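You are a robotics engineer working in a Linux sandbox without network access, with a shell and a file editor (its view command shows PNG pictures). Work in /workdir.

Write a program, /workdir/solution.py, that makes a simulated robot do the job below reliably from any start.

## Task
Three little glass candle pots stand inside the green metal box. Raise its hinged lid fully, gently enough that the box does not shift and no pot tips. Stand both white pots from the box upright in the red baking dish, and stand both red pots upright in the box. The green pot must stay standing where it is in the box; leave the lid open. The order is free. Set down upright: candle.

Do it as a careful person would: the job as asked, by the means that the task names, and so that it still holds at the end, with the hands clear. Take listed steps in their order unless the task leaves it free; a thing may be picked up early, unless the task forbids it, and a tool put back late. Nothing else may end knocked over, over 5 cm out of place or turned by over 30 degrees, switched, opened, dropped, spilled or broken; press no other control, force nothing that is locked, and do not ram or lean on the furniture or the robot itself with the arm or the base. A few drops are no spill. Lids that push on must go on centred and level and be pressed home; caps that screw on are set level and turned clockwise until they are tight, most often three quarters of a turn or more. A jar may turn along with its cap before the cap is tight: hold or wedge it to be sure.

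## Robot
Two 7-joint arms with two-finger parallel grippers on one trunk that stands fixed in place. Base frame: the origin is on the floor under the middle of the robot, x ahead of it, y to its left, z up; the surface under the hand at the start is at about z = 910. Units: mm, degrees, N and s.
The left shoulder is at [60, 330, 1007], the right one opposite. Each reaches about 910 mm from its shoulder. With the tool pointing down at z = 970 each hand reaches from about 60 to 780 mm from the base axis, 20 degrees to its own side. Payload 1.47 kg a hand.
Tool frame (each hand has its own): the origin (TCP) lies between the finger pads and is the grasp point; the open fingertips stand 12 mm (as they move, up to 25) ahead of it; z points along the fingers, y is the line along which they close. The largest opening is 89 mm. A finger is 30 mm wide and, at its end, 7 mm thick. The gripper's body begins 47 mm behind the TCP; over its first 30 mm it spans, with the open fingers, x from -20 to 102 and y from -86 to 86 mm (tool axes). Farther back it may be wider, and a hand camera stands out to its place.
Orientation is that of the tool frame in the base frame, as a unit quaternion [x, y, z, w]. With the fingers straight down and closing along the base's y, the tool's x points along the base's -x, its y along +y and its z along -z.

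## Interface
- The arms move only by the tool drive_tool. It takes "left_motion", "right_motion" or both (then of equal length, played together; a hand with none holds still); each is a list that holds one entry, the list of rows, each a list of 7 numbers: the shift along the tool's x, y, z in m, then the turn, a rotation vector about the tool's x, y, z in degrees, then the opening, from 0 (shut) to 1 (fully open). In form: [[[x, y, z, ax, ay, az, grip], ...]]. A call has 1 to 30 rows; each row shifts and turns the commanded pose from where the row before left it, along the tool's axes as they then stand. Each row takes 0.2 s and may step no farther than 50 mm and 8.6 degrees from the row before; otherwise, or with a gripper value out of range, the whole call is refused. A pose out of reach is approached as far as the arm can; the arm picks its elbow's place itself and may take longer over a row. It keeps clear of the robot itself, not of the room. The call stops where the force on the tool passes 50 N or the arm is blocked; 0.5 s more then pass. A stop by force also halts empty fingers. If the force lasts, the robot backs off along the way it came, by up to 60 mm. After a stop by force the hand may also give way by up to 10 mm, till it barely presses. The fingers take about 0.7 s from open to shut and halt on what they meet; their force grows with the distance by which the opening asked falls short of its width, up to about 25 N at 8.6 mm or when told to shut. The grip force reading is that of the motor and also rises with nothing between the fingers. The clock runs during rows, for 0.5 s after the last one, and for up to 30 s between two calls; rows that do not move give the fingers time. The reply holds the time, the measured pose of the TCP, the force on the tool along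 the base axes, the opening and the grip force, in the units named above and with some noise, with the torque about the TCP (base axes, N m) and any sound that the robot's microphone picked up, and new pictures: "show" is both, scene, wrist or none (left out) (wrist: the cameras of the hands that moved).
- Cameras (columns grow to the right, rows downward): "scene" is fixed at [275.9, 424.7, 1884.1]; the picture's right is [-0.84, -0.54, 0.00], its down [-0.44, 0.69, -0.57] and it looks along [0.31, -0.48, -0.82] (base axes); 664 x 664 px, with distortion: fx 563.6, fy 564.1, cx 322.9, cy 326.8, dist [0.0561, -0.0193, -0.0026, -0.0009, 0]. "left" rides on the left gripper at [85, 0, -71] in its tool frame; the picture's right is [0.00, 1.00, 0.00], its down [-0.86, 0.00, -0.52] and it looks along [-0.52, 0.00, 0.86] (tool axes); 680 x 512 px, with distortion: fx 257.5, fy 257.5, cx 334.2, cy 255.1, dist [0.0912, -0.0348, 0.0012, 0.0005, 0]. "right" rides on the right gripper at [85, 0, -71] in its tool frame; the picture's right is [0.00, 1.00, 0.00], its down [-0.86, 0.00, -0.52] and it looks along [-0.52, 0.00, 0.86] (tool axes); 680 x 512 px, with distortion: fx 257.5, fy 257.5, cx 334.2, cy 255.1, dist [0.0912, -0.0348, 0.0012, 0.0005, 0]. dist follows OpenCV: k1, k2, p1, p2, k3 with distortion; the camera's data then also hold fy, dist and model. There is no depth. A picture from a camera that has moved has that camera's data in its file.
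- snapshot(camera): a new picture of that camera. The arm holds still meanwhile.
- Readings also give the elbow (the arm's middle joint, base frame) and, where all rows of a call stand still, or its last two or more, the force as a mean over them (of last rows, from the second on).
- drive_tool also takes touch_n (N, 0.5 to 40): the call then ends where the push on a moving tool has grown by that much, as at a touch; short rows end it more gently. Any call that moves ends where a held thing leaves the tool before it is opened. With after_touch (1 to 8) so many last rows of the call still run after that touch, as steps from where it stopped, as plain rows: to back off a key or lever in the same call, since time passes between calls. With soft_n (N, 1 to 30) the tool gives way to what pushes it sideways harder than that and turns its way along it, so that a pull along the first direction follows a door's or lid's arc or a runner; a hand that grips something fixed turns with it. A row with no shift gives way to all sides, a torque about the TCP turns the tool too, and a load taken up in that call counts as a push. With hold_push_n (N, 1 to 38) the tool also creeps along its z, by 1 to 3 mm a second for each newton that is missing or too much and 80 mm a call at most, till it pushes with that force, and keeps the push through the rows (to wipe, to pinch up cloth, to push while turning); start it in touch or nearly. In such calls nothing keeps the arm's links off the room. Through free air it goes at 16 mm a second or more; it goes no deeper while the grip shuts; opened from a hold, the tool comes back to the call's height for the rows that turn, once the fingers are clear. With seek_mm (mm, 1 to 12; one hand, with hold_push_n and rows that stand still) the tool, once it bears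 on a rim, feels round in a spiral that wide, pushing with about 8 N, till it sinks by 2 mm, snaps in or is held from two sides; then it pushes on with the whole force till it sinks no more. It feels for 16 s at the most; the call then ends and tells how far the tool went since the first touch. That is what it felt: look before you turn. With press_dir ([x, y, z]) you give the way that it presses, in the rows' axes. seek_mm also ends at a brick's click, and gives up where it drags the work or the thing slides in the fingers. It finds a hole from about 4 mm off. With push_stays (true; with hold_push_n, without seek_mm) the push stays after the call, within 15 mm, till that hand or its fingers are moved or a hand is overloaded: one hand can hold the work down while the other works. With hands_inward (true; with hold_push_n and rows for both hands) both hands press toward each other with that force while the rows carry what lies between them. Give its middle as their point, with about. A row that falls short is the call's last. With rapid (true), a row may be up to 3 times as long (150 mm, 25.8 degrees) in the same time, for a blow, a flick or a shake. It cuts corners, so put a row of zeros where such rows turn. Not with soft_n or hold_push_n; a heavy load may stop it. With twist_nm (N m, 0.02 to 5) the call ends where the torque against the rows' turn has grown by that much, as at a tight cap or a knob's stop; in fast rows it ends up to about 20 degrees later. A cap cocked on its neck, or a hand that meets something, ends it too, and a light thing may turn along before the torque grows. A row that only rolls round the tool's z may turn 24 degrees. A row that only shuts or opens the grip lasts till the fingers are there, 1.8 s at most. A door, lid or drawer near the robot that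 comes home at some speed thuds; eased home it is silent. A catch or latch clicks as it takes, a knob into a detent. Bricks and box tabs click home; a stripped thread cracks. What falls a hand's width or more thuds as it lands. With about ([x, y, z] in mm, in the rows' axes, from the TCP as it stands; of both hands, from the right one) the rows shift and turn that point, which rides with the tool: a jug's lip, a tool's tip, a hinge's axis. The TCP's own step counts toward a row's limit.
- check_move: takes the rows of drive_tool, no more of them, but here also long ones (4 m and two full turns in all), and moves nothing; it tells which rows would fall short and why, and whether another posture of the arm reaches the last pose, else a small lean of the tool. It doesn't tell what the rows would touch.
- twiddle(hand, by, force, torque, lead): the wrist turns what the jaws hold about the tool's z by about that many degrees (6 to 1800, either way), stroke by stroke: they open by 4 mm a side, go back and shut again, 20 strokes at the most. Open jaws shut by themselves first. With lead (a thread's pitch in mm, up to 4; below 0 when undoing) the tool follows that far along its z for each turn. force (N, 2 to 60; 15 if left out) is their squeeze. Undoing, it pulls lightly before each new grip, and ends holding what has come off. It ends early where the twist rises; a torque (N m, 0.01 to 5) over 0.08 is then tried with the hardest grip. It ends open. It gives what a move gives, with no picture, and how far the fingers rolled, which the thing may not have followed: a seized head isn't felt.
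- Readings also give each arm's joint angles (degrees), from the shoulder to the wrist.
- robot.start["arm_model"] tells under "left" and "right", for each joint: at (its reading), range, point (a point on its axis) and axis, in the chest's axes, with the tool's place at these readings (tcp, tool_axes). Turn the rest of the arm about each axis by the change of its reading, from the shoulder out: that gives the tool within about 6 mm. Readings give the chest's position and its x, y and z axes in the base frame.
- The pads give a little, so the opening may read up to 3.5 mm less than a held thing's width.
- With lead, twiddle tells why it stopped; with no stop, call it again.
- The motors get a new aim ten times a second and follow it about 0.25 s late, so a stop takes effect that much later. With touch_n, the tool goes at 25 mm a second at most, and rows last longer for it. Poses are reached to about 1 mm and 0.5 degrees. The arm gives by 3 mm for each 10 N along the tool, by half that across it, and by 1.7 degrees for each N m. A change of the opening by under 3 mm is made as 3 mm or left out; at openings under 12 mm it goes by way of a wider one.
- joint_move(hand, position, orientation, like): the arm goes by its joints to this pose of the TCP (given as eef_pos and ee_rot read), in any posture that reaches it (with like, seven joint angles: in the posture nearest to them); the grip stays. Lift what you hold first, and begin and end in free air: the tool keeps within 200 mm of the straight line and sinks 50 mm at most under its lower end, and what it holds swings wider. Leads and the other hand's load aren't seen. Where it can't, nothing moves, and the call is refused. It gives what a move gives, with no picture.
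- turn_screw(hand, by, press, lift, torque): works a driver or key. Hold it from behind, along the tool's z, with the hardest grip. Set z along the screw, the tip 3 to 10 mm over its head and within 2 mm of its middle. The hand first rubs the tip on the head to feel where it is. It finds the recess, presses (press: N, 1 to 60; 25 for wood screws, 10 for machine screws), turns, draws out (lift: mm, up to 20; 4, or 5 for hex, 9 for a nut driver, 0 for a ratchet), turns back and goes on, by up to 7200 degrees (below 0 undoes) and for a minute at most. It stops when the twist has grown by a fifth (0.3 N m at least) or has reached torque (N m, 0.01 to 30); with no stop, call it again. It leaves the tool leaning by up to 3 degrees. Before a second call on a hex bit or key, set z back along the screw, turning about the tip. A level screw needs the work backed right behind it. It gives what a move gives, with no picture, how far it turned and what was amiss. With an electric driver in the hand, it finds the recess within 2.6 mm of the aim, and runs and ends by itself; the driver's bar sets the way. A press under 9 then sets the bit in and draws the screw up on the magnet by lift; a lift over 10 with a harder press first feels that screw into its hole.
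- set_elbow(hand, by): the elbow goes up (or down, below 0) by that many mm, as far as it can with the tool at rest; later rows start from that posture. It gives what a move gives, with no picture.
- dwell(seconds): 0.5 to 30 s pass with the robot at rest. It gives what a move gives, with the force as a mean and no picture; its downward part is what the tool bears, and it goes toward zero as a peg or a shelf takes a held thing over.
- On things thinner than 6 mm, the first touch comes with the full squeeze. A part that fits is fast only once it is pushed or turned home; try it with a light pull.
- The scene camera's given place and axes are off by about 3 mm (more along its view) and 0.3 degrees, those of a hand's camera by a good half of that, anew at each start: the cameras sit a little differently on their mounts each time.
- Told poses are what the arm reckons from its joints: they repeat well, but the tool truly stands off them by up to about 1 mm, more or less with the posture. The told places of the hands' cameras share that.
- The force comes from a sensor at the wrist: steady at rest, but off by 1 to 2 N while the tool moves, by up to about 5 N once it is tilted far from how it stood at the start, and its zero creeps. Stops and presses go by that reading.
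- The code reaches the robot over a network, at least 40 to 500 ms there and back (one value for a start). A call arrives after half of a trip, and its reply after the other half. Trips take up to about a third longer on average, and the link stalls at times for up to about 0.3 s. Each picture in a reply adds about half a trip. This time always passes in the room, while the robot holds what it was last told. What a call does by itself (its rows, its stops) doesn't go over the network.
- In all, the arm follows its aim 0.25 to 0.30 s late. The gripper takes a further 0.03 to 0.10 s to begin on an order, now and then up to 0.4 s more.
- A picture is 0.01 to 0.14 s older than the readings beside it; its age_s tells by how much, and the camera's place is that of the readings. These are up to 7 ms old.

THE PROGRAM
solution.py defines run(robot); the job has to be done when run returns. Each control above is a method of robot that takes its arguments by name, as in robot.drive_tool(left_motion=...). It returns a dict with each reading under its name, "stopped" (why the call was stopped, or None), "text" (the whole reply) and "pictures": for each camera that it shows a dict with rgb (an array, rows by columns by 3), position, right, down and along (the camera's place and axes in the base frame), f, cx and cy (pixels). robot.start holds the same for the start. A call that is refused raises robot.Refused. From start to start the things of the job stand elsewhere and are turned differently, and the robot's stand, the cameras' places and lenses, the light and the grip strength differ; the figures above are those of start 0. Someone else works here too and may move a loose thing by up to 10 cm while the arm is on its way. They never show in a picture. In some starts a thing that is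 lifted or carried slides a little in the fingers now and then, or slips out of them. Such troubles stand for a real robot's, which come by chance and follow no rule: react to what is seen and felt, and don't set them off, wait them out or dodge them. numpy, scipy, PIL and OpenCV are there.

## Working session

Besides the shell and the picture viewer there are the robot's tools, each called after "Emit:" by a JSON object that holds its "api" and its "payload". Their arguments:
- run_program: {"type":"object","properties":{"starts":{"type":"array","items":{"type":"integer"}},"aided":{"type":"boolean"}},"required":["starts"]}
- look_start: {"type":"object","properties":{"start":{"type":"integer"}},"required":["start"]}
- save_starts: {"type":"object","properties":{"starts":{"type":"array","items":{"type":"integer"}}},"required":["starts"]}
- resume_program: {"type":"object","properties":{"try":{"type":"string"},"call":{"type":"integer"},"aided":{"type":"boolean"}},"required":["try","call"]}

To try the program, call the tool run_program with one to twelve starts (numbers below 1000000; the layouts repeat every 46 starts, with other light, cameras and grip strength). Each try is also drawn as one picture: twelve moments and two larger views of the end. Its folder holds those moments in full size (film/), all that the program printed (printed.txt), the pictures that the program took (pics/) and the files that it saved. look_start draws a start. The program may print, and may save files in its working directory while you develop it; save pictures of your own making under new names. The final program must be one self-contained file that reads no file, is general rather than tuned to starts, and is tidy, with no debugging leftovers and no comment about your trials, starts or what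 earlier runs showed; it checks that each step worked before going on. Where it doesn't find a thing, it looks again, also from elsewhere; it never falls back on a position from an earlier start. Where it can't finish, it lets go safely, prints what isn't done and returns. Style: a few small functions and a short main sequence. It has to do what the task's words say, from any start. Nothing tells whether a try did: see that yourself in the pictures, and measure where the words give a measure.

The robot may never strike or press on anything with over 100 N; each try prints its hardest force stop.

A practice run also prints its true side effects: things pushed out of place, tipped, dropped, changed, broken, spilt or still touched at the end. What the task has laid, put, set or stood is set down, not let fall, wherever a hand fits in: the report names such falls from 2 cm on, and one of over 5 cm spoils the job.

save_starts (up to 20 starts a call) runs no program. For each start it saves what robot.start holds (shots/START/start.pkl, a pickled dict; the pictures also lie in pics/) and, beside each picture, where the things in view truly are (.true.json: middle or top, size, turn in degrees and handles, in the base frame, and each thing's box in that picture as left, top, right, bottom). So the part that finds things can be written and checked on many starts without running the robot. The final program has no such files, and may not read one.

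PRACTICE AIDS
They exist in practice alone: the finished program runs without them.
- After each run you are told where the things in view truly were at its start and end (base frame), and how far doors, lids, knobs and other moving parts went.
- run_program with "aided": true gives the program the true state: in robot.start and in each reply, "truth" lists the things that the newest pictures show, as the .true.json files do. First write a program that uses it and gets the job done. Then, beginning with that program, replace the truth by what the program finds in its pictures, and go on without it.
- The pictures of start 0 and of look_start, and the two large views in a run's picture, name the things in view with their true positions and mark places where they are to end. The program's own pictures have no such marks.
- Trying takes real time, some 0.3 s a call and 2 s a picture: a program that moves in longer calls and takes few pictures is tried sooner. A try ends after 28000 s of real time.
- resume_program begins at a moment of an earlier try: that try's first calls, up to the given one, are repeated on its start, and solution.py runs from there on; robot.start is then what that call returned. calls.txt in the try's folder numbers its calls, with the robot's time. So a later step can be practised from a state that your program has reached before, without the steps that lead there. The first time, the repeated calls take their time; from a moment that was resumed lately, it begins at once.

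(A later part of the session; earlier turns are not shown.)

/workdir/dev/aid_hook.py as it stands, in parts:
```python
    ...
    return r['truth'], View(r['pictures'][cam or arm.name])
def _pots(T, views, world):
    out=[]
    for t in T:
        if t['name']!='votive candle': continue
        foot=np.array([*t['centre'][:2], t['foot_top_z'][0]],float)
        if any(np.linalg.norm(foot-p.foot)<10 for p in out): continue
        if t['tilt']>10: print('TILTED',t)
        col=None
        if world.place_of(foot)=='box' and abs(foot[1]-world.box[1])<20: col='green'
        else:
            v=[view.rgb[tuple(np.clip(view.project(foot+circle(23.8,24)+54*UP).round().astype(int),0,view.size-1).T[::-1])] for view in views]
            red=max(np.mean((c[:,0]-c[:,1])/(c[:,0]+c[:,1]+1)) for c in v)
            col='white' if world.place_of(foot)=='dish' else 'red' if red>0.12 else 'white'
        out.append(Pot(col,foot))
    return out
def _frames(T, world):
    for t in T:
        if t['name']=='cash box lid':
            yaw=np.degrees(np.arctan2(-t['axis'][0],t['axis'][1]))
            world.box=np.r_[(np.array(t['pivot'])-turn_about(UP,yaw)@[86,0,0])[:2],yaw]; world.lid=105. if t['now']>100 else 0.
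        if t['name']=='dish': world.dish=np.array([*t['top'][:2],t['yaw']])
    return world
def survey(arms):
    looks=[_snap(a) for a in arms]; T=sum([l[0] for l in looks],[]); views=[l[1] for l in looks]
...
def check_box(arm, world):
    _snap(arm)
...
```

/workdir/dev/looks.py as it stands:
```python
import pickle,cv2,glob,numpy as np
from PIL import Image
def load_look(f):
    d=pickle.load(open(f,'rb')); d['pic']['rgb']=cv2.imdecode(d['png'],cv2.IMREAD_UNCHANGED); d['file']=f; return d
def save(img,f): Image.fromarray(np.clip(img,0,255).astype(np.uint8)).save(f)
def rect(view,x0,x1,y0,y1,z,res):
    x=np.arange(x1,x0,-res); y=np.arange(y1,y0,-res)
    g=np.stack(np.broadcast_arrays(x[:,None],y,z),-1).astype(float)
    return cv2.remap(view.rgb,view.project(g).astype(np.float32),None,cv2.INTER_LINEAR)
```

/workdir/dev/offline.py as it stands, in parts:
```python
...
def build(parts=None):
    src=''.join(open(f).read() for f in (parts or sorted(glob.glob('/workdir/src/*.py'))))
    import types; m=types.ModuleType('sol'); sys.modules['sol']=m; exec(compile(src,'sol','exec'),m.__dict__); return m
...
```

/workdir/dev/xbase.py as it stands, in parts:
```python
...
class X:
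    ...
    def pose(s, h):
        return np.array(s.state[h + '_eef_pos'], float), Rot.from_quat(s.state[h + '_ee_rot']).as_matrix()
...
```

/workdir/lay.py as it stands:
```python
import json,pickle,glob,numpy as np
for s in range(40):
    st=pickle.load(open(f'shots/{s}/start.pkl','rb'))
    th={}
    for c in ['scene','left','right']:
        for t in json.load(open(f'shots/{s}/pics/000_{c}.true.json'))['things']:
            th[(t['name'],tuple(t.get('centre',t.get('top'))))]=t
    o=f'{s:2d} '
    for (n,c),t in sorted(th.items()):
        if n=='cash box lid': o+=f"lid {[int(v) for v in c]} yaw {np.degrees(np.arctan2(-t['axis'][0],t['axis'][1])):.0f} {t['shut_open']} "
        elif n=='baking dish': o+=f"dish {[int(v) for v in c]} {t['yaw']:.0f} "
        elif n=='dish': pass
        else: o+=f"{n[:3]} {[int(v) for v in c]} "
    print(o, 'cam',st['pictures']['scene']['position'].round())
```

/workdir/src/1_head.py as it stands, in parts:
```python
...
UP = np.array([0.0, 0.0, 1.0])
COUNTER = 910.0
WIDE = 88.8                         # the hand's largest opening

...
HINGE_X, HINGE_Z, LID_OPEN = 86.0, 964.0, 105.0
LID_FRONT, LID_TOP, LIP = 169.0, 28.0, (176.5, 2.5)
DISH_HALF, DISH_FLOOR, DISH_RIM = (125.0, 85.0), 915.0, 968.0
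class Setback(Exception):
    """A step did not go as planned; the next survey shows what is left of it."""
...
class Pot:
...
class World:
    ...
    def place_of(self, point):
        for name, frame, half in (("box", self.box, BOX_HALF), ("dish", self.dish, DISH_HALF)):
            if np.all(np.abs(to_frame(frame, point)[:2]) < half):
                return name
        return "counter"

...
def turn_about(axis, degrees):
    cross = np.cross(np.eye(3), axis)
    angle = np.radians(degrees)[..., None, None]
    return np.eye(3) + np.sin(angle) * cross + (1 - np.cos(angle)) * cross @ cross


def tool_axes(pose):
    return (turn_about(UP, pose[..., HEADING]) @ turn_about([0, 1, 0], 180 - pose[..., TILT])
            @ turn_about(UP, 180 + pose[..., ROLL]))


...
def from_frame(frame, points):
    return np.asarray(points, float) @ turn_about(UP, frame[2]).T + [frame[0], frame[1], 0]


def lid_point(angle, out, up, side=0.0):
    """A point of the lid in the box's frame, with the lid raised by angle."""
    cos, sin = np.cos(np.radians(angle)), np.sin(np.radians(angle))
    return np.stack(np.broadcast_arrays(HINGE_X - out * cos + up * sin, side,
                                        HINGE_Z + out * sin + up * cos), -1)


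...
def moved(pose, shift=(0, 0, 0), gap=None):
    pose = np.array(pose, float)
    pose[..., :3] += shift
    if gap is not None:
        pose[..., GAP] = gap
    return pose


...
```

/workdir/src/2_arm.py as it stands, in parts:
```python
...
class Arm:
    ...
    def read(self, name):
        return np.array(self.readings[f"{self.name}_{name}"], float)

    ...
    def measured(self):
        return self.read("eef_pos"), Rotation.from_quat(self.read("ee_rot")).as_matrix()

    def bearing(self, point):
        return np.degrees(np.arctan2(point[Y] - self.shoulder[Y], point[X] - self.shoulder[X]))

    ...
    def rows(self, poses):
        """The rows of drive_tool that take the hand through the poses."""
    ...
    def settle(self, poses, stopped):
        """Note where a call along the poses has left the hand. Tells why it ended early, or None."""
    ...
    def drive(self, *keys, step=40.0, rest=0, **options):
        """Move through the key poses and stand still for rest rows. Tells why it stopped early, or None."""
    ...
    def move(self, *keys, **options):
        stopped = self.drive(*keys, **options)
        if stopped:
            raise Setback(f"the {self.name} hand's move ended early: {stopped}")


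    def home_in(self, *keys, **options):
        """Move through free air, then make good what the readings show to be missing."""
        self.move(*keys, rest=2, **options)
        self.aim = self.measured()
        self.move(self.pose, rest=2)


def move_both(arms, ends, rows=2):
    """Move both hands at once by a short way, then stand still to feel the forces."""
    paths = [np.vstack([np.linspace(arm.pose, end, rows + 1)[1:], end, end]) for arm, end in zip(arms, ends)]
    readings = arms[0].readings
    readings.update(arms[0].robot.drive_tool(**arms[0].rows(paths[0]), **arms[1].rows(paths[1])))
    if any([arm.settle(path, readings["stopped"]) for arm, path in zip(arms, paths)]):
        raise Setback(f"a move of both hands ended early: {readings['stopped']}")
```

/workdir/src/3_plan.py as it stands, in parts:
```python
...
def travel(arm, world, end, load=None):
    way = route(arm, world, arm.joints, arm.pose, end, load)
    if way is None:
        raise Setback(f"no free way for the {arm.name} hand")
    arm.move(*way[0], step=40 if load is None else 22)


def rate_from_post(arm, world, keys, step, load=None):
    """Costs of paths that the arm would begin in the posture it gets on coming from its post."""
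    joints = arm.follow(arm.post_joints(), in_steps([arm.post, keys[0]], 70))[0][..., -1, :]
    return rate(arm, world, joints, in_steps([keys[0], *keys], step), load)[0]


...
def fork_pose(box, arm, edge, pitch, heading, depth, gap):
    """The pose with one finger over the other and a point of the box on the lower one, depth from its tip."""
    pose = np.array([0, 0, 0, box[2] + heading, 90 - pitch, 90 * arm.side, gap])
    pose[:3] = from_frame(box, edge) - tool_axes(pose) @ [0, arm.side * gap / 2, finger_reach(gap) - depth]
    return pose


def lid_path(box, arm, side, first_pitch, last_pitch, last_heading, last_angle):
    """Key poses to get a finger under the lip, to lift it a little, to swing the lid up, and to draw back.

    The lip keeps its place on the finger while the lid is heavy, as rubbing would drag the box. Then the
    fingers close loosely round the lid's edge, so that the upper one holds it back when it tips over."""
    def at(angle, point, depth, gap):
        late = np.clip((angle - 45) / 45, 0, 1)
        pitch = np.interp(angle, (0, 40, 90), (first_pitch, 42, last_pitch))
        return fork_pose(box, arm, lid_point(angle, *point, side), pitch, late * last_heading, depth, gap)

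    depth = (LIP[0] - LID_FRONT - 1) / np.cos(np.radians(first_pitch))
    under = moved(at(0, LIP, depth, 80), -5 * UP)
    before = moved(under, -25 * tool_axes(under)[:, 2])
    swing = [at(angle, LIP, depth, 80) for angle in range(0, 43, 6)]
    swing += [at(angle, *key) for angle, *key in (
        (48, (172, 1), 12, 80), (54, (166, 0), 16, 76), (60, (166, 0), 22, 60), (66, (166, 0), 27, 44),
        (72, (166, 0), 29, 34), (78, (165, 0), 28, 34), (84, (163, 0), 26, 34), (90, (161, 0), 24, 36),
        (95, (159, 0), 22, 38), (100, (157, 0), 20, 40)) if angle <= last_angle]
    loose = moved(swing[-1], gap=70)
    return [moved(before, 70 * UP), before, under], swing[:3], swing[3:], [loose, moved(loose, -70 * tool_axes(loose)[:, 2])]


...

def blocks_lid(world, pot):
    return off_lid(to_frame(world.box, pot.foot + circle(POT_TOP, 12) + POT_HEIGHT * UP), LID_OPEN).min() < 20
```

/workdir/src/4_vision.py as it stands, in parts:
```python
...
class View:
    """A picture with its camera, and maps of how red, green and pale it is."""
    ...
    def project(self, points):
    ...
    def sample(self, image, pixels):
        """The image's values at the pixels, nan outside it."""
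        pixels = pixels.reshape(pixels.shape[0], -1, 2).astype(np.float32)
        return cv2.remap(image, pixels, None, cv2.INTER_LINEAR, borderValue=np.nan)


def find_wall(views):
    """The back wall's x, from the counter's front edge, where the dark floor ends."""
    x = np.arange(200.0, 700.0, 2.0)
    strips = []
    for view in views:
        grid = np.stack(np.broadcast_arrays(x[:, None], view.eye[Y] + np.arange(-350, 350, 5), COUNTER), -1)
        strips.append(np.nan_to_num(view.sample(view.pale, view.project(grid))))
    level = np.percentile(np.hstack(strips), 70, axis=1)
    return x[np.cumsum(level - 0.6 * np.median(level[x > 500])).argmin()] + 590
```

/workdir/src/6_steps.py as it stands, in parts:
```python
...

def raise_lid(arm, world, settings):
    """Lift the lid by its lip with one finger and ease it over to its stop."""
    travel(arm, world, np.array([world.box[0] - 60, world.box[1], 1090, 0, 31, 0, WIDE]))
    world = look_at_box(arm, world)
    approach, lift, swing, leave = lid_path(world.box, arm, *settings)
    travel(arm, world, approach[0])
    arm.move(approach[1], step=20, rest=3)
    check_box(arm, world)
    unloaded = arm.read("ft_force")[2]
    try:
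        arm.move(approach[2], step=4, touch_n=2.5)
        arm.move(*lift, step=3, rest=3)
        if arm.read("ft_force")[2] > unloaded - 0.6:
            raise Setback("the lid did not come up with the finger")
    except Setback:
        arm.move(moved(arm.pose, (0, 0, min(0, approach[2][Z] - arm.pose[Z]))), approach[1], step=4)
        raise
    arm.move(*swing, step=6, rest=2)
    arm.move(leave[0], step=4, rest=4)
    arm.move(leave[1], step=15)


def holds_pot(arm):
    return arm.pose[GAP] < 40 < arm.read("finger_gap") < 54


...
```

```bash
cd /workdir; python lay.py; cat shots/2/pics/*scene.true.json | head -c 3500
```

```text
 0 dish [509, -330, 939] -171 lid [630, 0, 986] yaw -0 [0.0, 105.0] vot [725, 281, 937] vot [861, 195, 937]  cam [ 276.  425. 1884.]
 1 lid [648, -123, 986] yaw -0 [0.0, 105.0] vot [549, 292, 937] vot [889, 230, 937]  cam [ 309. -811. 1660.]
 2 dish [542, -316, 939] 157 cas [604, 0, 936] lid [602, 0, 986] yaw -0 [0.0, 105.0] vot [588, 374, 937] vot [787, 146, 937]  cam [ 283. -741. 1693.]
 3 dish [500, -284, 939] 0 cas [550, -14, 936] lid [548, -14, 986] yaw -0 [0.0, 105.0] vot [425, 192, 937] vot [768, 331, 937]  cam [ 191.  681. 1756.]
 4 lid [698, 0, 986] yaw -0 [0.0, 105.0] vot [533, 338, 937] vot [912, 210, 937]  cam [ 324. -588. 1848.]
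 5 dish [506, -363, 939] 2 cas [550, -133, 936] lid [548, -133, 986] yaw -0 [0.0, 105.0] vot [373, 181, 937] vot [751, 289, 937]  cam [ 490. -702. 1898.]
 6 cas [613, -50, 936] lid [611, -50, 986] yaw -0 [0.0, 105.0] vot [624, 327, 937] vot [719, 325, 937]  cam [ 573. -661. 1906.]
 7 dish [407, -212, 939] 175 cas [585, 50, 936] lid [583, 50, 986] yaw -0 [0.0, 105.0] vot [391, 222, 937] vot [747, 438, 937]  cam [  -38. -1218.  2171.]
 8 lid [583, -50, 986] yaw -0 [0.0, 105.0] vot [690, 183, 937] vot [693, 286, 937]  cam [   88. -1343.  2214.]
 9 dish [550, -332, 939] 0 cas [600, -62, 936] lid [598, -62, 986] yaw -0 [0.0, 105.0] vot [476, 280, 937] vot [711, 230, 937]  cam [ 186.  590. 1697.]
10 dish [530, -285, 939] -176 cas [546, 0, 936] lid [544, 0, 986] yaw -0 [0.0, 105.0] vot [460, 339, 937] vot [625, 378, 937]  cam [ 708. -663. 1724.]
11 lid [648, 53, 986] yaw -0 [0.0, 105.0] vot [423, 274, 937] vot [783, 157, 937]  cam [ 452. -626. 1872.]
12 cas [600, -46, 936] lid [598, -46, 986] yaw -0 [0.0, 105.0] vot [439, 384, 937] vot [801, 125, 937]  cam [ 735. -580. 1856.]
13 cas [600, 18, 936] lid [598, 18, 986] yaw -0 [0.0, 105.0] vot [386, 294, 937] vot [656, 310, 937]  cam [ 347.  675. 1780.]
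14 lid [746, 50, 986] yaw -0 [0.0, 105.0] vot [602, 125, 937] vot [809, 392, 937]  cam [ 400. -617. 1827.]
15 dish [472, -198, 939] 176 lid [598, 80, 986] yaw -0 [0.0, 105.0] vot [664, 260, 937] vot [787, 268, 937]  cam [ 102. -539. 1732.]
16 dish [591, -161, 939] 39 lid [648, 167, 986] yaw -0 [0.0, 105.0] vot [440, 382, 937] vot [535, 387, 937]  cam [ 664. -402. 1866.]
17 dish [444, -242, 939] -85 lid [653, 0, 986] yaw -0 [0.0, 105.0] vot [454, 300, 937] vot [507, 145, 937]  cam [ 723. -721. 2132.]
18 dish [544, -229, 939] -50 cas [550, 178, 936] lid [548, 178, 986] yaw -0 [0.0, 105.0] vot [658, 414, 937] vot [777, 384, 937]  cam [-425. 1065. 2149.]
19 cas [550, 51, 936] lid [548, 51, 986] yaw -0 [0.0, 105.0] vot [359, 164, 937] vot [807, 320, 937]  cam [  84. -778. 1785.]
20 dish [510, -86, 939] 86 lid [700, 50, 986] yaw -0 [0.0, 105.0] vot [703, 267, 937] vot [757, 433, 937]  cam [ 430. -819. 1775.]
21 dish [473, -246, 939] 3 cas [509, 0, 936] lid [507, 0, 986] yaw -0 [0.0, 105.0] vot [449, 196, 937] vot [655, 317, 937]  cam [ 746. -566. 1784.]
22 dish [565, -325, 939] 167 lid [598, -72, 986] yaw -0 [0.0, 105.0] vot [545, 371, 937] vot [688, 268, 937]  cam [ 243. -776. 1607.]
23 dish [485, -270, 939] 0 cas [535, 0, 936] lid [533, 0, 986] yaw -0 [0.0, 105.0] vot [489, 232, 937] vot [642, 170, 937]  cam [ 189.  629. 2105.]
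24 dish [473, -286, 939] 165 cas [566, 0, 936] lid [564, 0, 986] yaw -0 [0.0, 105.0] vot [414, 12, 937] vot [778, 161, 937]  cam [ 349.  599. 1736.]
25 dish [555, -335, 939] 6 lid [648, -74, 986] yaw -0 [0.0, 105.0] vot [468, 384, 937] vot [494, 74, 937]  cam [ 442. -607. 1859.]
26 dish [569, -288, 939] -55 cas [600, 35, 936] lid [598, 35, 986] yaw -0 [0.0, 105.0] vot [378, 234, 937] vot [774, 236, 937]  cam [ 355.  651. 1783.]
27 dish [537, -179, 939] 162 cas [550, 152, 936] lid [548, 152, 986] yaw -0 [0.0, 105.0] vot [335, 415, 937] vot [557, 396, 937]  cam [ 114.  961. 1994.]
28 dish [585, -316, 939] -28 cas [600, 8, 936] lid [598, 8, 986] yaw -0 [0.0, 105.0] vot [411, 175, 937] vot [773, 324, 937]  cam [ 334.  689. 1807.]
29 dish [482, -261, 939] 0 cas [550, -18, 936] lid [548, -18, 986] yaw -0 [0.0, 105.0] vot [580, 417, 937] vot [636, 338, 937]  cam [ 289. -490. 1868.]
30 dish [492, -370, 939] 115 cas [550, -32, 936] lid [548, -32, 986] yaw -0 [0.0, 105.0] vot [336, 202, 937] vot [699, 106, 937]  cam [  113. -1079.  1960.]
31 cas [600, -47, 936] lid [598, -47, 986] yaw -0 [0.0, 105.0] vot [390, 57, 937] vot [573, 224, 937]  cam [ 727. -597. 1757.]
32 lid [598, -30, 986] yaw -0 [0.0, 105.0] vot [538, 427, 937] vot [828, 334, 937]  cam [ 352. -457. 1923.]
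33 cas [600, 20, 936] lid [598, 20, 986] yaw -0 [0.0, 105.0] vot [438, 248, 937] vot [513, 232, 937]  cam [ 328.  517. 1791.]
34 dish [487, -240, 939] 176 cas [559, 0, 936] lid [557, 0, 986] yaw -0 [0.0, 105.0] vot [638, 207, 937] vot [741, 331, 937]  cam [ 726. -796. 2099.]
35 lid [648, -74, 986] yaw -0 [0.0, 105.0] vot [429, 220, 937] vot [911, 193, 937]  cam [ 641. -706. 1878.]
36 lid [631, -50, 986] yaw -0 [0.0, 105.0] vot [420, 112, 937] vot [599, 277, 937]  cam [  303. -1043.  1978.]
37 dish [479, -141, 939] -36 lid [598, 160, 986] yaw -0 [0.0, 105.0] vot [510, 336, 937] vot [659, 383, 937]  cam [ 543. -494. 1840.]
38 dish [471, -326, 939] 14 cas [600, 72, 936] lid [598, 72, 986] yaw -0 [0.0, 105.0] vot [455, 118, 937] vot [740, 270, 937]  cam [ 201.  631. 1733.]
39 lid [624, -50, 986] yaw -0 [0.0, 105.0] vot [556, 337, 937] vot [789, 246, 937]  cam [  356. -1052.  1951.]
{"time_s": 0.0, "things": [{"name": "cash box lid", "centre": [602.0, 0.0, 986.0], "handles": [[517.0, 0.0, 970.0]], "moves": "turns", "axis": [0.0, 1.0, 0.0], "pivot": [690.0, 0.0, 964.0], "now": -0.0, "shut_open": [0.0, 105.0], "box": [322, 259, 459, 376]}, {"name": "dish", "top": [542.0, -316.0, 915.0], "size": [224.0, 144.0], "yaw": 157.0}, {"name": "votive candle", "centre": [787.0, 146.0, 937.0], "size": [50.0, 50.0, 55.0], "yaw": -14.0, "tilt": 0, "foot_top_z": [910.0, 965.0], "box": [434, 244, 460, 279]}, {"name": "votive candle", "centre": [588.0, 374.0, 937.0], "size": [50.0, 50.0, 55.0], "yaw": -13.0, "tilt": 0, "foot_top_z": [910.0, 965.0], "box": [309, 201, 331, 233]}, {"name": "baking dish", "centre": [542.0, -316.0, 939.0], "size": [300.0, 170.0, 58.0], "yaw": 157.0, "tilt": 0, "foot_top_z": [910.0, 968.0], "box": [311, 417, 537, 552]}, {"name": "cash box", "centre": [604.0, 0.0, 936.0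], "size": [250.0, 168.0, 53.0], "yaw": -90.0, "tilt": 0, "foot_top_z": [910.0, 963.0], "box": [322, 286, 458, 394]}]}
```

```bash
cd /workdir; cat > dev/v1.py <<'EOF'
import sys; sys.path.insert(0,'dev')
from looks import *
import glob
fs=sorted(glob.glob('runs/009_start2/look*.pkl'))
for f in fs[:6]:
    d=load_look(f); print(f,d['cam'],d['tag'],[t['name'] for t in d['truth']])
ims=[load_look(f)['pic']['rgb'] for f in fs[:4]]
save(np.vstack([np.hstack(ims[:2]),np.hstack(ims[2:4])]),'pics/v1.png')
print({k:v for k,v in load_look(fs[0])['pic'].items() if k!='rgb'})
EOF
python dev/v1.py
```

```text
runs/009_start2/look001.pkl left survey/_snap ['cash box lid', 'dish', 'votive candle', 'votive candle', 'baking dish']
runs/009_start2/look002.pkl right survey/_snap ['cash box lid', 'dish', 'votive candle', 'votive candle', 'baking dish']
runs/009_start2/look003.pkl left raise_lid/look_at_box/_snap ['cash box lid', 'dish', 'votive candle', 'votive candle', 'cash box', 'baking dish', 'pull-out bread board', 'pepper shaker', 'utensil drawer']
runs/009_start2/look004.pkl left raise_lid/check_box/_snap ['cash box lid', 'dish', 'votive candle', 'votive candle', 'cash box', 'baking dish', 'pull-out bread board', 'utensil drawer', 'pepper shaker']
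runs/009_start2/look005.pkl left survey/_snap ['cash box lid', 'dish', 'votive candle', 'votive candle', 'baking dish']
runs/009_start2/look006.pkl right survey/_snap ['cash box lid', 'dish', 'votive candle', 'votive candle', 'baking dish']
{'position': array([ 446. ,  319.4, 1341.3]), 'right': array([-0.214 , -0.9768,  0.0046]), 'down': array([-0.94  ,  0.2048, -0.273 ]), 'along': array([ 0.2657, -0.0628, -0.962 ]), 'f': 257.5, 'cx': 334.2, 'cy': 255.1, 'fy': 257.5, 'dist': array([ 0.0912, -0.0348,  0.0012,  0.0005,  0.    ]), 'model': 'radial', 'age_s': 0.033}
```

View /workdir/pics/v1.png

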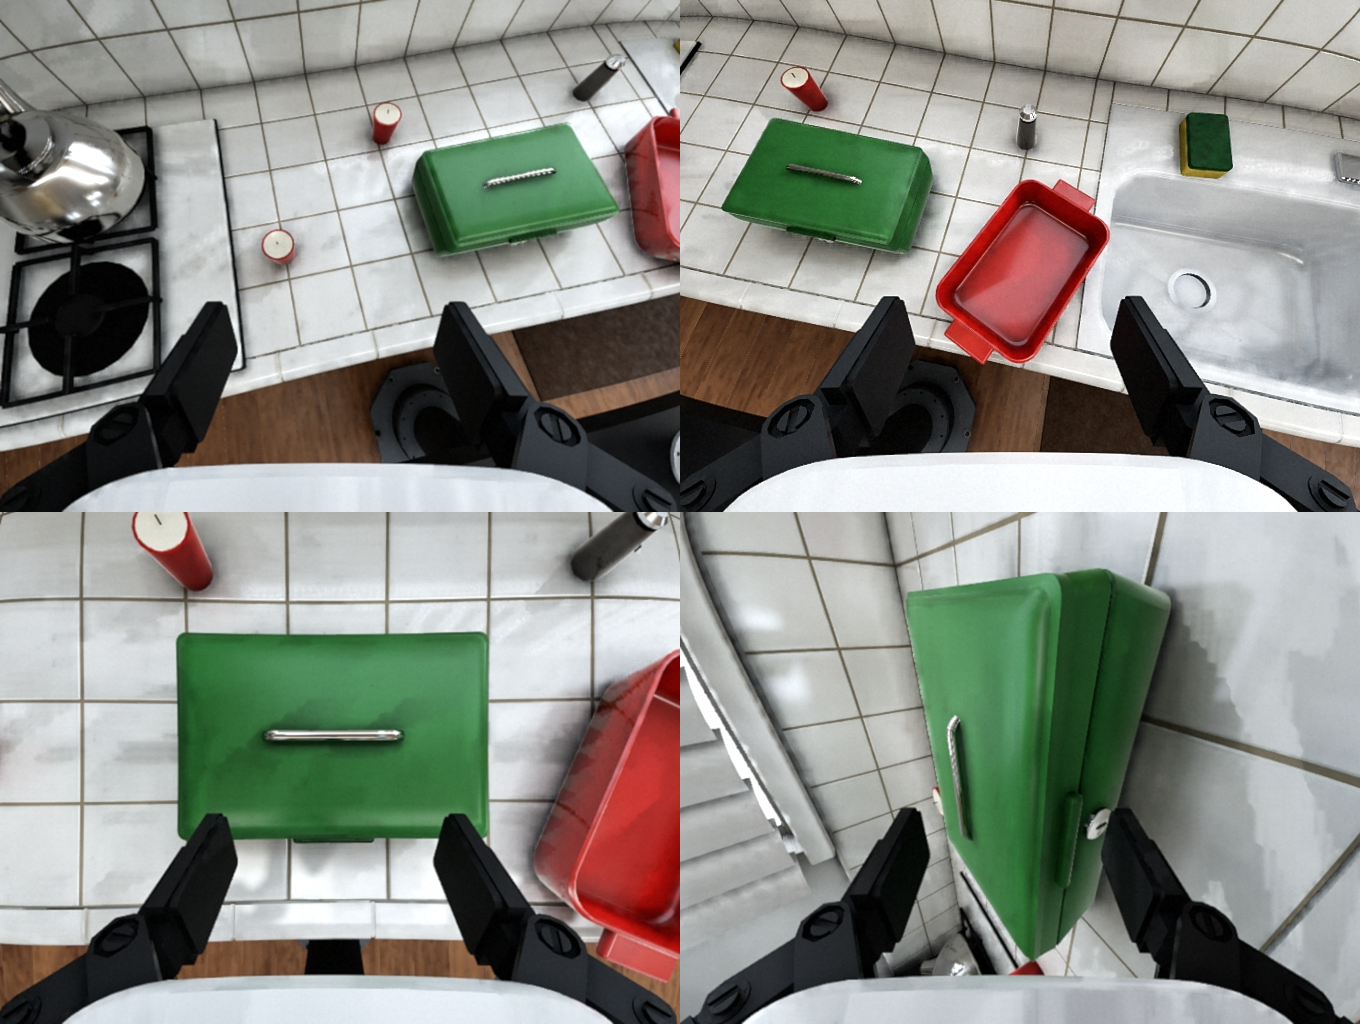

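```bash
cd /workdir; python - <<'EOF'
import re
p='src/1_head.py'; s=open(p).read()
s=s.replace("LID_FRONT, LID_TOP, LIP = 169.0, 28.0, (176.5, 2.5)","LID_TOP, LIP = 28.0, (175.5, 2.0)\nBOX_FRONT = (-82.2, 955.0)           # x and z of where a fingertip feels for the box")
s=s.replace("COUNTER = 910.0\n","COUNTER, COUNTER_DEPTH = 910.0, 578.0\n")
open(p,'w').write(s)
p='src/2_arm.py'; s=open(p).read()
s=s[:s.index("\n\ndef move_both")].replace("{stopped}\")\n\n\n    def home_in","{stopped}\")\n\n    def home_in")+"\n"
s=s.rstrip('\n')+"\n"
s=s.replace('''        self.move(self.pose, rest=2)
''','''        self.move(self.pose, rest=2)

    def tug(self, end):
        """Go to a pose nearby in one quick row."""
        poses = np.array([end] * 3)
        self.readings.update(self.robot.drive_tool(**self.rows(poses), rapid=True))
        self.settle(poses, self.readings["stopped"])
''')
open(p,'w').write(s)
p='src/3_plan.py'; s=open(p).read()
a=s.index("def lid_path"); b=s.index("def blocks_lid")
s=s[:a]+'''def lid_path(box, arm, side, low, first_pitch, last_pitch, last_heading, last_angle):
    """Key poses to get a finger before the box, to feel it, to tug the lid open, to swing it up and to leave.

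    The lip keeps its place on the finger while the lid is heavy, as rubbing would drag the box. Then the
    fingers close loosely round the lid's edge, so that the upper one holds it back when it tips over."""
    def at(angle, point=LIP, depth=6.4 / np.cos(np.radians(first_pitch)), gap=WIDE):
        pitch = np.interp(angle, (18, 42, 90), (first_pitch, 42, last_pitch))
        heading = np.interp(angle, (45, 90), (0, last_heading))
        return fork_pose(box, arm, lid_point(angle, *point, side), pitch, heading, depth, gap)

    def front(off, height):
        return fork_pose(box, arm, [BOX_FRONT[0] - off, side, height], first_pitch, 0, 0, WIDE)

    run_up = at(0) + (at(0) - at(18)) * (HINGE_Z - 2 - low) / (at(18) - at(0))[Z]
    swing = [at(angle) for angle in range(24, 43, 6)]
    swing += [at(angle, *key) for angle, *key in (
        (48, (172, 1), 12, 84), (54, (166, 0), 16, 76), (60, (166, 0), 22, 60), (66, (166, 0), 27, 44),
        (72, (166, 0), 29, 34), (78, (165, 0), 28, 34), (84, (163, 0), 26, 34), (90, (161, 0), 24, 36),
        (95, (159, 0), 22, 38), (100, (157, 0), 20, 40)) if angle <= last_angle]
    loose = moved(swing[-1], gap=70)
    return ([front(25, 1040), front(25, 975)], [front(7, BOX_FRONT[1]), front(0, BOX_FRONT[1])],
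            [run_up, at(18)], swing, [loose, moved(loose, -70 * tool_axes(loose)[:, 2])])


def plan_lid(arms, world):
    """(cost, arm, settings of lid_path) for the best way to raise the lid, or None."""
    options = []
    for arm, last_angle in product(arms, (100, 95, 90)):
        if any(option[1] is arm for option in options):
            continue
        settings = [(side, low, first, last, turn * arm.bearing(world.box), last_angle)
                    for (side, (low, first)), last, turn in
                    product(product((-27, 27), ((928, 30), (934, 42))), (34, 40, 46, 52), (0, 0.6))]
        keys = np.array([sum(lid_path(world.box, arm, *setting), []) for setting in settings])
        cost = rate_from_post(arm, replace(world, lid=None), list(np.swapaxes(keys, 0, 1)), 25)
        cost += [(first - 30) / 6 + (52 - last) / 6 + abs(heading) / 6 + (100 - last_angle)
                 for _, _, first, last, heading, _ in settings]
        if np.isfinite(cost.min()):
            options.append((cost.min(), arm, settings[cost.argmin()]))
    return min(options, key=lambda option: option[0], default=None)


'''+s[b:]
open(p,'w').write(s)

p='src/4_vision.py'; s=open(p).read()
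a=s.index("def find_wall")
s=s[:a]+'''def find_wall(views):
    """The back wall's x, from the counter's front edge, where the dark floor ends."""
    x = np.arange(220.0, 620.0, 2.0)
    strips = []
    for view in views:
        grid = np.stack(np.broadcast_arrays(x[:, None], view.eye[Y] + np.arange(-350, 350, 5), COUNTER), -1)
        strips.append(np.nan_to_num(view.sample(view.pale[:440], view.project(grid))))
    level = np.percentile(np.hstack(strips), 80, axis=1)
    return x[np.cumsum(level - 0.55 * np.median(level[x > 520])).argmin()] + COUNTER_DEPTH
'''
open(p,'w').write(s)

p='src/6_steps.py'; s=open(p).read()
a=s.index("def raise_lid"); b=s.index("def holds_pot")
s=s[:a]+'''def feel_box(arm, box, start, nominal):
    """The box's frame, set right by a light touch on its front wall."""
    arm.home_in(start, step=10)
    free, ahead = arm.read("ft_force"), turn_about(UP, box[2])[:, 0]
    for _ in range(14):
        arm.move(moved(arm.pose, ahead), rest=2)
        if (free - arm.read("ft_force")) @ ahead > 1.2:
            return box + ahead * ((arm.measured()[0] - nominal[:3]) @ ahead)
    raise Setback("the finger did not find the box")


def undo_catch(arm, run_up, end):
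    """Lift the lip by a short quick stroke: under a slow pull the catch takes the whole box along."""
    arm.home_in(moved(run_up, (0, 0, arm.pose[Z] - run_up[Z])), run_up, step=10)
    free = arm.read("ft_force")[Z]
    arm.tug(end)
    load = free - arm.read("ft_force")[Z]
    if not 0.8 < load < 4:
        arm.drive(run_up, step=3)
        raise Setback("the lid did not come up with the finger")


def raise_lid(arm, world, settings):
    """Lift the lid by its lip with one finger and ease it over to its stop."""
    travel(arm, world, np.array([world.box[0] - 60, world.box[1], 1090, 0, 31, 0, WIDE]))
    world = look_at_box(arm, world)
    approach, feel, *_ = lid_path(world.box, arm, *settings)
    travel(arm, world, approach[0])
    arm.move(approach[1], step=20, rest=2)
    check_box(arm, world)
    _, _, tug, swing, leave = lid_path(feel_box(arm, world.box, *feel), arm, *settings)
    undo_catch(arm, *tug)
    arm.move(*swing, step=6, rest=2)
    arm.move(leave[0], step=4, rest=4)
    arm.move(leave[1], step=15)


'''+s[b:]
open(p,'w').write(s)

p='dev/aid_hook.py'; s=open(p).read()
a=s.index("        col=None"); b=s.index("        out.append(Pot(col,foot))")
s=s[:a]+'''        col=None
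        if world.place_of(foot)=='box' and abs(foot[1]-world.box[1])<20: col='green'
        elif world.place_of(foot)=='dish': col='white'
        elif world.place_of(foot)=='counter': col='red'
        else: col='white' if any(np.linalg.norm((from_frame(world.box,[0,y,0])-foot)[:2])<12 and y not in _DONE for y in (-75,75)) else 'red'
'''+s[b:]
s=s.replace("def _pots(","_DONE=set()\ndef _pots(")
s=s.replace("    return w\ndef look_at_box","""    if w.lid:
        for y in (-75,75):
            if not any(np.linalg.norm((from_frame(w.box,[0,y,0])-p.foot)[:2])<30 for p in w.pots): _DONE.add(y)
    return w
def look_at_box""")
open(p,'w').write(s)
EOF
cat > dev/t3.py <<'EOF'
import sys; sys.path.insert(0,'dev')
from offline import *; from looks import *
S=build()
L=[load_look(f'runs/009_start2/look00{i}.pkl') for i in (1,2)]
print(S.find_wall([S.View(l['pic']) for l in L]))
EOF
python dev/t3.py
cat > mk.sh <<'EOF'
#!/bin/bash
cd /workdir
case $1 in
 aid) cat src/*.py dev/aid_hook.py dev/log_hook.py > solution.py;;
 log) cat src/*.py dev/log_hook.py > solution.py;;
 final) cat src/*.py > solution.py;;
esac
python -m py_compile solution.py && wc -l solution.py
EOF
chmod +x mk.sh; ./mk.sh aid
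```

```text
966.0
766 solution.py
```

Emit:
{"api": "run_program", "payload": {"starts": [2], "aided": true}}

```text
start 2: the program ran to its end; ended at 299 s after 152 calls; force stops 0; side effects: none; picture: runs/020_start2/film.png
truly, at the start (base frame, mm): cash box lid middle [602.0, 0.0, 986.0], turned to -0.0 degrees (shut 0.0, open 105.0); dish top [542.0, -316.0, 915.0], turned 157.0 degrees; votive candle middle [787.0, 146.0, 937.0], turned -14.0 degrees; votive candle middle [588.0, 374.0, 937.0], turned -13.0 degrees; baking dish middle [542.0, -316.0, 939.0], turned 157.0 degrees; cash box middle [604.0, 0.0, 936.0], turned -90.0 degrees
truly, at the end (base frame, mm): cash box lid middle [746.0, -1.0, 1044.0], turned to 105.0 degrees (shut 0.0, open 105.0); votive candle middle [584.0, -334.0, 942.0], turned -86.0 degrees; dish top [542.0, -316.0, 915.0], turned 157.0 degrees; votive candle middle [499.0, -297.0, 942.0], turned -80.0 degrees; votive candle middle [616.0, -76.0, 941.0], turned -18.0 degrees; cash box top [616.0, -1.0, 914.0], turned -90.0 degrees; votive candle middle [617.0, 72.0, 941.0], turned -102.0 degrees; votive candle middle [617.0, -1.0, 941.0], turned 0.0 degrees; baking dish middle [542.0, -316.0, 939.0], turned 157.0 degrees
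truly, parts that move: cash box lid turns from 0 (shut) to 105 (open) degrees: -0 at the start, -0 to 105 on the way, 105 at the end; pull-out bread board slides from 0 (shut) to 300 (open) mm: 0 at the start, 0 to 0 on the way, 0 at the end; utensil drawer slides from 0 (shut) to 390 (open) mm: 0 at the start, 0 to 0 on the way, 0 at the end; blind vane four turns from 0 (shut) to 70 (open) degrees: 0 at the start, 0 to 0 on the way, 0 at the end; blind vane five turns from 0 (shut) to 70 (open) degrees: 0 at the start, 0 to 0 on the way, 0 at the end; blind vane three turns from 0 (shut) to 70 (open) degrees: 0 at the start, 0 to 0 on the way, 0 at the end; blind vane six turns from 0 (shut) to 70 (open) degrees: 0 at the start, 0 to 0 on the way, 0 at the end
 as was asked; the commanded pose now lies on the row's line, as far along as the tool got  
the left hand's move ended early: stopped in row 13 (left hand): the force on the tool changed by as much as was asked; the commanded pose now lies on the row's line, as far along as the tool got
#132 259s  l [544.4 223.3 983.7] F[0.0, 0.1, 0.3] g62.4/0 q[ 13  -5   0 124   0  47   1]   
#133 261s  l [ 544.4  223.2 1049.7] F[0.0, 0.2, -0.2] g62.4/0 q[ 13  -8   0 116   0  58   1]   
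#134 263s go_home/travel l [ 439.3  319.  1229.9] F[0.8, -0.6, 0.1] g89.0/0 q[ 10 -50  -8 134   1  48 -10]   
WORLD box [616.  -1.  -0.] lid 105.0 dish [ 542. -316.  157.] wall 966.0 [('white', [584.0, -334.0, 915.0], ''), ('white', [499.0, -297.0, 915.0], ''), ('red', [559.0, 168.0, 910.0], ''), ('red', [617.0, 72.0, 914.0], ''), ('green', [617.0, -1.0, 914.0], '')]
STEP carry left [('red', array([559., 168., 910.])), array([559., 168., 950., -68.,  14.,   0.,  62.]), 'box'] 0.7s
#137 268s carry/take_up/travel l [ 558.6  167.9 1039.8] F[0.0, -0.1, -0.3] g61.1/0 q[ 35   2 -22 105  14  65 -60]   
#138 269s carry/take_up l [ 558.6  168.  1039.8] F[0.1, -0.1, 0.0] g61.1/0 q[ 35   2 -22 105  14  65 -60]   
#140 274s carry/take_up l [559.  167.6 949.6] F[-0.3, -0.1, 0.0] g61.1/0 q[ 34   6 -21 116  17  52 -64]   
#141 277s carry/take_up l [558.9 167.7 949.2] F[-0.1, 0.1, -0.1] g50.6/24 q[ 34   6 -21 116  17  51 -64]   
#142 280s carry/take_up l [ 558.9  168.1 1039.4] F[-0.1, 0.1, -1.2] g50.6/24 q[ 34   2 -21 105  13  65 -60]   
#143 283s carry/set_down/travel l [ 615.4  -75.8 1042.3] F[-0.5, 0.0, -1.3] g50.6/24 q[ 40  39 -14  54  19  79 -48]   
#144 284s carry/set_down l [ 615.3  -75.6 1042.6] F[-0.4, 0.2, -1.1] g50.6/23 q[ 40  39 -14  54  19  79 -48]   
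HELD [(array([ -0.3,  -0.4, -10.6]), 1)]
#146 287s carry/set_down l [615.8 -75.4 977.7] F[-0.1, 0.0, -1.1] g50.6/23 q[ 42  37 -13  67  19  67 -50]   
#147 291s carry/set_down l [615.7 -75.5 952.3] F[-0.2, -0.1, 0.5] g50.6/24 q[ 42  38 -12  70  19  64 -51] stopped in row 16 (left hand): the force on the tool changed by as much as was asked; the commanded pose now lies on the row's line, as far along as the tool got  
#148 293s carry/set_down l [615.6 -75.4 952.3] F[-0.3, -0.1, 0.2] g62.1/0 q[ 42  38 -12  70  19  64 -51]   
#149 295s carry/set_down l [ 615.7  -74.1 1043.3] F[-0.1, 0.1, -0.2] g62.1/0 q[ 39  39 -12  53  17  79 -48]   
#150 299s go_home/travel l [ 439.8  320.6 1230. ] F[0.3, -0.6, -0.2] g87.0/0 q[ 17 -50 -12 134  -6  49  -5]   
END
```

```bash
cd /workdir; cut -c1-210 runs/020_start2/printed.txt | head -60
```

```text
#1 4s take_post l [ 440.2  320.  1229.6] F[0.2, -0.7, 0.1] g89.0/0 q[ 11 -49  -9 134   0  48  -9]   
#2 5s take_post l [ 440.1  320.1 1230.4] F[0.4, -0.8, 0.3] g89.0/0 q[ 12 -49  -9 134   0  48 -10]   
#3 8s take_post r [ 439.7 -320.4 1229.5] F[0.6, -0.5, 0.8] g89.0/0 q[ 11 -49  -9 134   0  48 -10]   
#4 9s take_post r [ 440.  -319.2 1230.6] F[0.9, -0.6, 0.8] g89.0/0 q[ 11 -49  -9 134   0  49 -10]   
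WORLD box [604.   0.  -0.] lid 0.0 dish [ 542. -316.  157.] wall 966.0 [('red', [787.0, 146.0, 910.0], ''), ('red', [588.0, 374.0, 910.0], '')]
STEP carry left [('red', array([787., 146., 910.])), array([787. , 146. , 950. , -14.2,  22. ,   0. ,  62. ]), 'counter'] 4.8s
#7 18s carry/take_up/travel l [ 786.1  143.8 1040.7] F[0.4, -0.2, 0.7] g61.4/0 q[16 44 -3 50  2 65 -1]   
#8 19s carry/take_up l [ 786.1  143.9 1040.6] F[-0.1, -0.4, 0.2] g61.4/0 q[16 44 -3 50  2 64 -1]   
#10 23s carry/take_up l [786.  143.6 950.1] F[-0.3, -0.4, 0.3] g61.4/0 q[16 43 -3 66  3 49 -1]   
#11 26s carry/take_up l [786.  144.  950.6] F[-0.2, -0.1, 0.4] g49.3/24 q[16 43 -3 66  3 49 -1]   
#12 29s carry/take_up l [ 786.2  144.6 1040.3] F[-0.1, -0.3, -1.1] g49.3/24 q[16 43 -3 50  2 64 -1]   
#13 33s carry/set_down/travel l [ 543.7  224.6 1040.2] F[0.1, -0.4, -0.8] g49.3/24 q[ 16 -13  -3 126  -1  45   0]   
#14 34s carry/set_down l [ 543.6  224.7 1039.8] F[0.1, -0.4, -0.6] g49.3/24 q[ 16 -13  -3 126  -1  45   0]   
HELD [(array([  0.4,  -0.7, -13.8]), 0)]
#16 37s carry/set_down l [543.  223.8 975.3] F[0.1, -0.1, -0.6] g49.3/24 q[ 16  -9  -3 134   0  34   0]   
#17 40s carry/set_down l [543.5 224.2 951.4] F[-0.2, -0.4, 0.5] g49.3/24 q[ 16  -7  -3 136   0  29   0] stopped in row 15 (left hand): the force on the tool changed by as much as was asked; the commanded pose n
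#18 42s carry/set_down l [543.5 224.2 951.3] F[-0.3, -0.3, 0.3] g62.1/0 q[ 15  -7  -3 136  -1  29   1]   
#19 45s carry/set_down l [ 544.1  224.4 1039.7] F[0.2, -0.5, 0.1] g62.1/0 q[ 15 -13  -3 126  -1  44   1]   
#20 47s go_home/travel l [ 440.4  319.7 1230.2] F[0.2, -0.8, 0.2] g89.0/0 q[ 12 -49 -10 134  -1  49  -9]   
WORLD box [604.   0.  -0.] lid 0.0 dish [ 542. -316.  157.] wall 966.0 [('red', [544.0, 224.0, 910.0], ''), ('red', [588.0, 374.0, 910.0], '')]
STEP raise_lid left [(27, 934, 42, 52, np.float64(-0.0), 100)] 1.2s
#23 51s raise_lid/travel l [ 543.7   -0.1 1089. ] F[0.3, -0.4, 0.4] g88.3/0 q[  2   3  40 103 -29  53  54]   [(-0.0, [690.0, 0.0])]
#24 52s raise_lid/look_at_box l [ 543.7   -0.  1089.2] F[0.0, -0.5, 0.2] g89.0/0 q[  2   3  39 103 -28  53  54]   [(-0.0, [690.0, 0.0])]
#26 56s raise_lid/travel l [ 517.6   26.7 1080.6] F[0.6, -0.8, 0.1] g89.0/0 q[  4 -12  34 125 -44  34 -19]   [(-0.0, [690.0, 0.0])]
#27 58s raise_lid l [ 518.1   26.7 1015.3] F[0.4, -0.6, 0.0] g89.0/0 q[  1  -6  37 129 -58  29  -5]   [(-0.0, [690.0, 0.0])]
#29 60s raise_lid/feel_box/home_in l [535.9  26.7 994.9] F[0.4, -0.8, 0.1] g88.3/0 q[  0  -1  38 127 -66  30   1]   [(-0.0, [690.0, 0.0])]
#30 61s raise_lid/feel_box/home_in l [536.1  26.5 996. ] F[0.4, -0.5, 0.3] g89.0/0 q[  0  -1  38 127 -66  30   0]   [(-0.0, [690.0, 0.0])]
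#31 62s raise_lid/feel_box l [536.1  26.5 996. ] F[0.3, -0.7, 0.4] g89.0/0 q[  0  -1  38 127 -66  30   0]   [(-0.0, [690.0, 0.0])]
#32 64s raise_lid/feel_box l [537.2  27.2 996.9] F[0.2, -0.7, 0.1] g89.0/0 q[  0  -1  38 127 -66  30   0]   [(-0.0, [690.0, 0.0])]
#33 65s raise_lid/feel_box l [538.   27.1 997.1] F[0.4, -0.7, 0.0] g89.0/0 q[  0  -1  38 126 -66  30   0]   [(-0.0, [690.0, 0.0])]
#34 66s raise_lid/feel_box l [539.1  26.7 996.9] F[0.3, -0.8, 0.1] g89.0/0 q[  0   0  38 126 -66  30   0]   [(-0.0, [690.0, 0.0])]
#35 67s raise_lid/feel_box l [540.7  26.9 997. ] F[0.2, -0.8, 0.1] g89.0/0 q[  0   0  38 126 -66  30   0]   [(-0.0, [690.0, 0.0])]
#36 68s raise_lid/feel_box l [541.4  26.8 996.9] F[0.3, -0.6, 0.0] g89.0/0 q[  0   0  38 126 -66  30   0]   [(-0.0, [690.0, 0.0])]
#37 69s raise_lid/feel_box l [542.7  26.6 997. ] F[0.2, -0.5, 0.0] g89.0/0 q[  0   0  38 126 -66  30   0]   [(-0.0, [690.0, 0.0])]
#38 71s raise_lid/feel_box l [543.1  26.6 996.9] F[-1.8, -1.8, -0.1] g89.0/0 q[  0   0  37 126 -66  30   0]   [(-0.0, [690.0, 0.0])]
#39 72s raise_lid/undo_catch/home_in l [537.2  26.8 974.2] F[0.1, -0.7, 0.2] g89.0/0 q[  0   2  37 127 -72  29   6]   [(-0.0, [690.0, 0.0])]
#40 74s raise_lid/undo_catch/home_in l [537.1  27.  973.3] F[0.3, -0.7, 0.2] g89.0/0 q[  0   2  37 127 -72  29   6]   [(-0.0, [690.0, 0.0])]
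#41 75s raise_lid/undo_catch/tug l [ 551.3   27.3 1056.3] F[0.1, -0.7, -0.1] g88.3/0 q[  0  -4  36 122 -52  32 -14]  {'heard': 'click'} [(-0.0, [697.0, -1.0])]
#42 81s raise_lid/undo_catch l [538.1  27.2 973.8] F[0.0, -0.7, 0.3] g89.0/0 q[  1   2  37 127 -72  29   6]   [(-0.0, [697.0, -1.0])]
the lid did not come up with the finger
#43 82s  l [538.3  27.3 973.6] F[0.2, -0.7, 0.3] g89.0/0 q[  0   2  37 127 -73  29   6]   
#44 84s  l [ 537.9   27.3 1050. ] F[0.2, -0.4, -0.2] g89.0/0 q[  2  -6  35 124 -52  31 -13]   
#45 88s go_home/travel l [ 440.6  320.5 1229.7] F[0.0, -0.8, 0.0] g89.0/0 q[ 10 -49  -8 134   2  48 -11]   
WORLD box [611.  -1.  -0.] lid 0.0 dish [ 542. -316.  157.] wall 966.0 [('red', [544.0, 224.0, 910.0], ''), ('red', [588.0, 374.0, 910.0], '')]
STEP raise_lid left [(27, 934, 42, 52, np.float64(-0.0), 100)] 1.2s
#48 93s raise_lid/travel l [ 551.7   -0.8 1089.4] F[0.1, 0.1, 0.2] g88.3/0 q[ -1   5  43 102 -30  53  55]   [(-0.0, [697.0, -1.0])]
#49 94s raise_lid/look_at_box l [ 551.7   -0.4 1089.8] F[0.1, 0.1, 0.0] g89.0/0 q[ -1   5  43 102 -30  53  54]   [(-0.0, [697.0, -1.0])]
#51 98s raise_lid/travel l [ 525.4   25.5 1080.2] F[0.6, -0.7, 0.0] g89.0/0 q[  0 -11  38 124 -43  33 -20]   [(-0.0, [697.0, -1.0])]
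#52 100s raise_lid l [ 525.3   25.9 1015.8] F[0.3, -0.4, -0.1] g89.0/0 q[ -3  -5  41 128 -59  29  -5]   [(-0.0, [697.0, -1.0])]
#54 101s raise_lid/feel_box/home_in l [543.   26.1 995.5] F[0.2, -0.6, 0.1] g89.0/0 q[ -4   0  41 126 -67  29   1]   [(-0.0, [697.0, -1.0])]
#55 102s raise_lid/feel_box/home_in l [542.9  25.9 996.7] F[0.3, -0.5, 0.0] g89.0/0 q[ -4   0  41 126 -67  29   0]   [(-0.0, [697.0, -1.0])]
#56 104s raise_lid/feel_box l [544.   25.7 996.6] F[0.1, -0.5, -0.1] g89.0/0 q[ -4   0  41 125 -67  30   0]   [(-0.0, [697.0, -1.0])]
#57 105s raise_lid/feel_box l [544.8  25.4 996.8] F[0.6, -0.6, 0.1] g89.0/0 q[ -4   1  41 125 -67  30   0]   [(-0.0, [697.0, -1.0])]
#58 106s raise_lid/feel_box l [546.   26.2 996.7] F[0.1, -0.7, 0.2] g89.0/0 q[ -4   1  41 125 -67  30   0]   [(-0.0, [697.0, -1.0])]
#59 107s raise_lid/feel_box l [547.2  25.9 996.6] F[-0.1, -0.5, 0.0] g89.0/0 q[ -4   1  41 125 -67  30   0]   [(-0.0, [697.0, -1.0])]
#60 108s raise_lid/feel_box l [548.1  25.7 996.7] F[0.0, -0.7, 0.1] g89.0/0 q[ -4   1  41 125 -67  30   0]   [(-0.0, [697.0, -1.0])]
#61 110s raise_lid/feel_box l [549.1  25.3 996.4] F[0.1, -0.7, 0.0] g89.0/0 q[ -4   2  41 124 -67  30   0]   [(-0.0, [697.0, -1.0])]
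#62 111s raise_lid/feel_box l [549.7  25.9 996.5] F[-0.7, -1.2, 0.0] g89.0/0 q[ -4   2  41 124 -67  30   0]   [(-0.0, [697.0, -1.0])]
#63 112s raise_lid/feel_box l [549.9  25.9 996.4] F[-2.4, -0.1, 0.5] g89.0/0 q[ -4   2  41 124 -67  30   0]   [(-0.0, [697.0, -1.0])]
#64 114s raise_lid/undo_catch/home_in l [544.6  25.8 974.5] F[0.3, -0.6, 0.0] g89.0/0 q[ -3   3  41 126 -73  30   6]   [(-0.0, [697.0, -1.0])]
```

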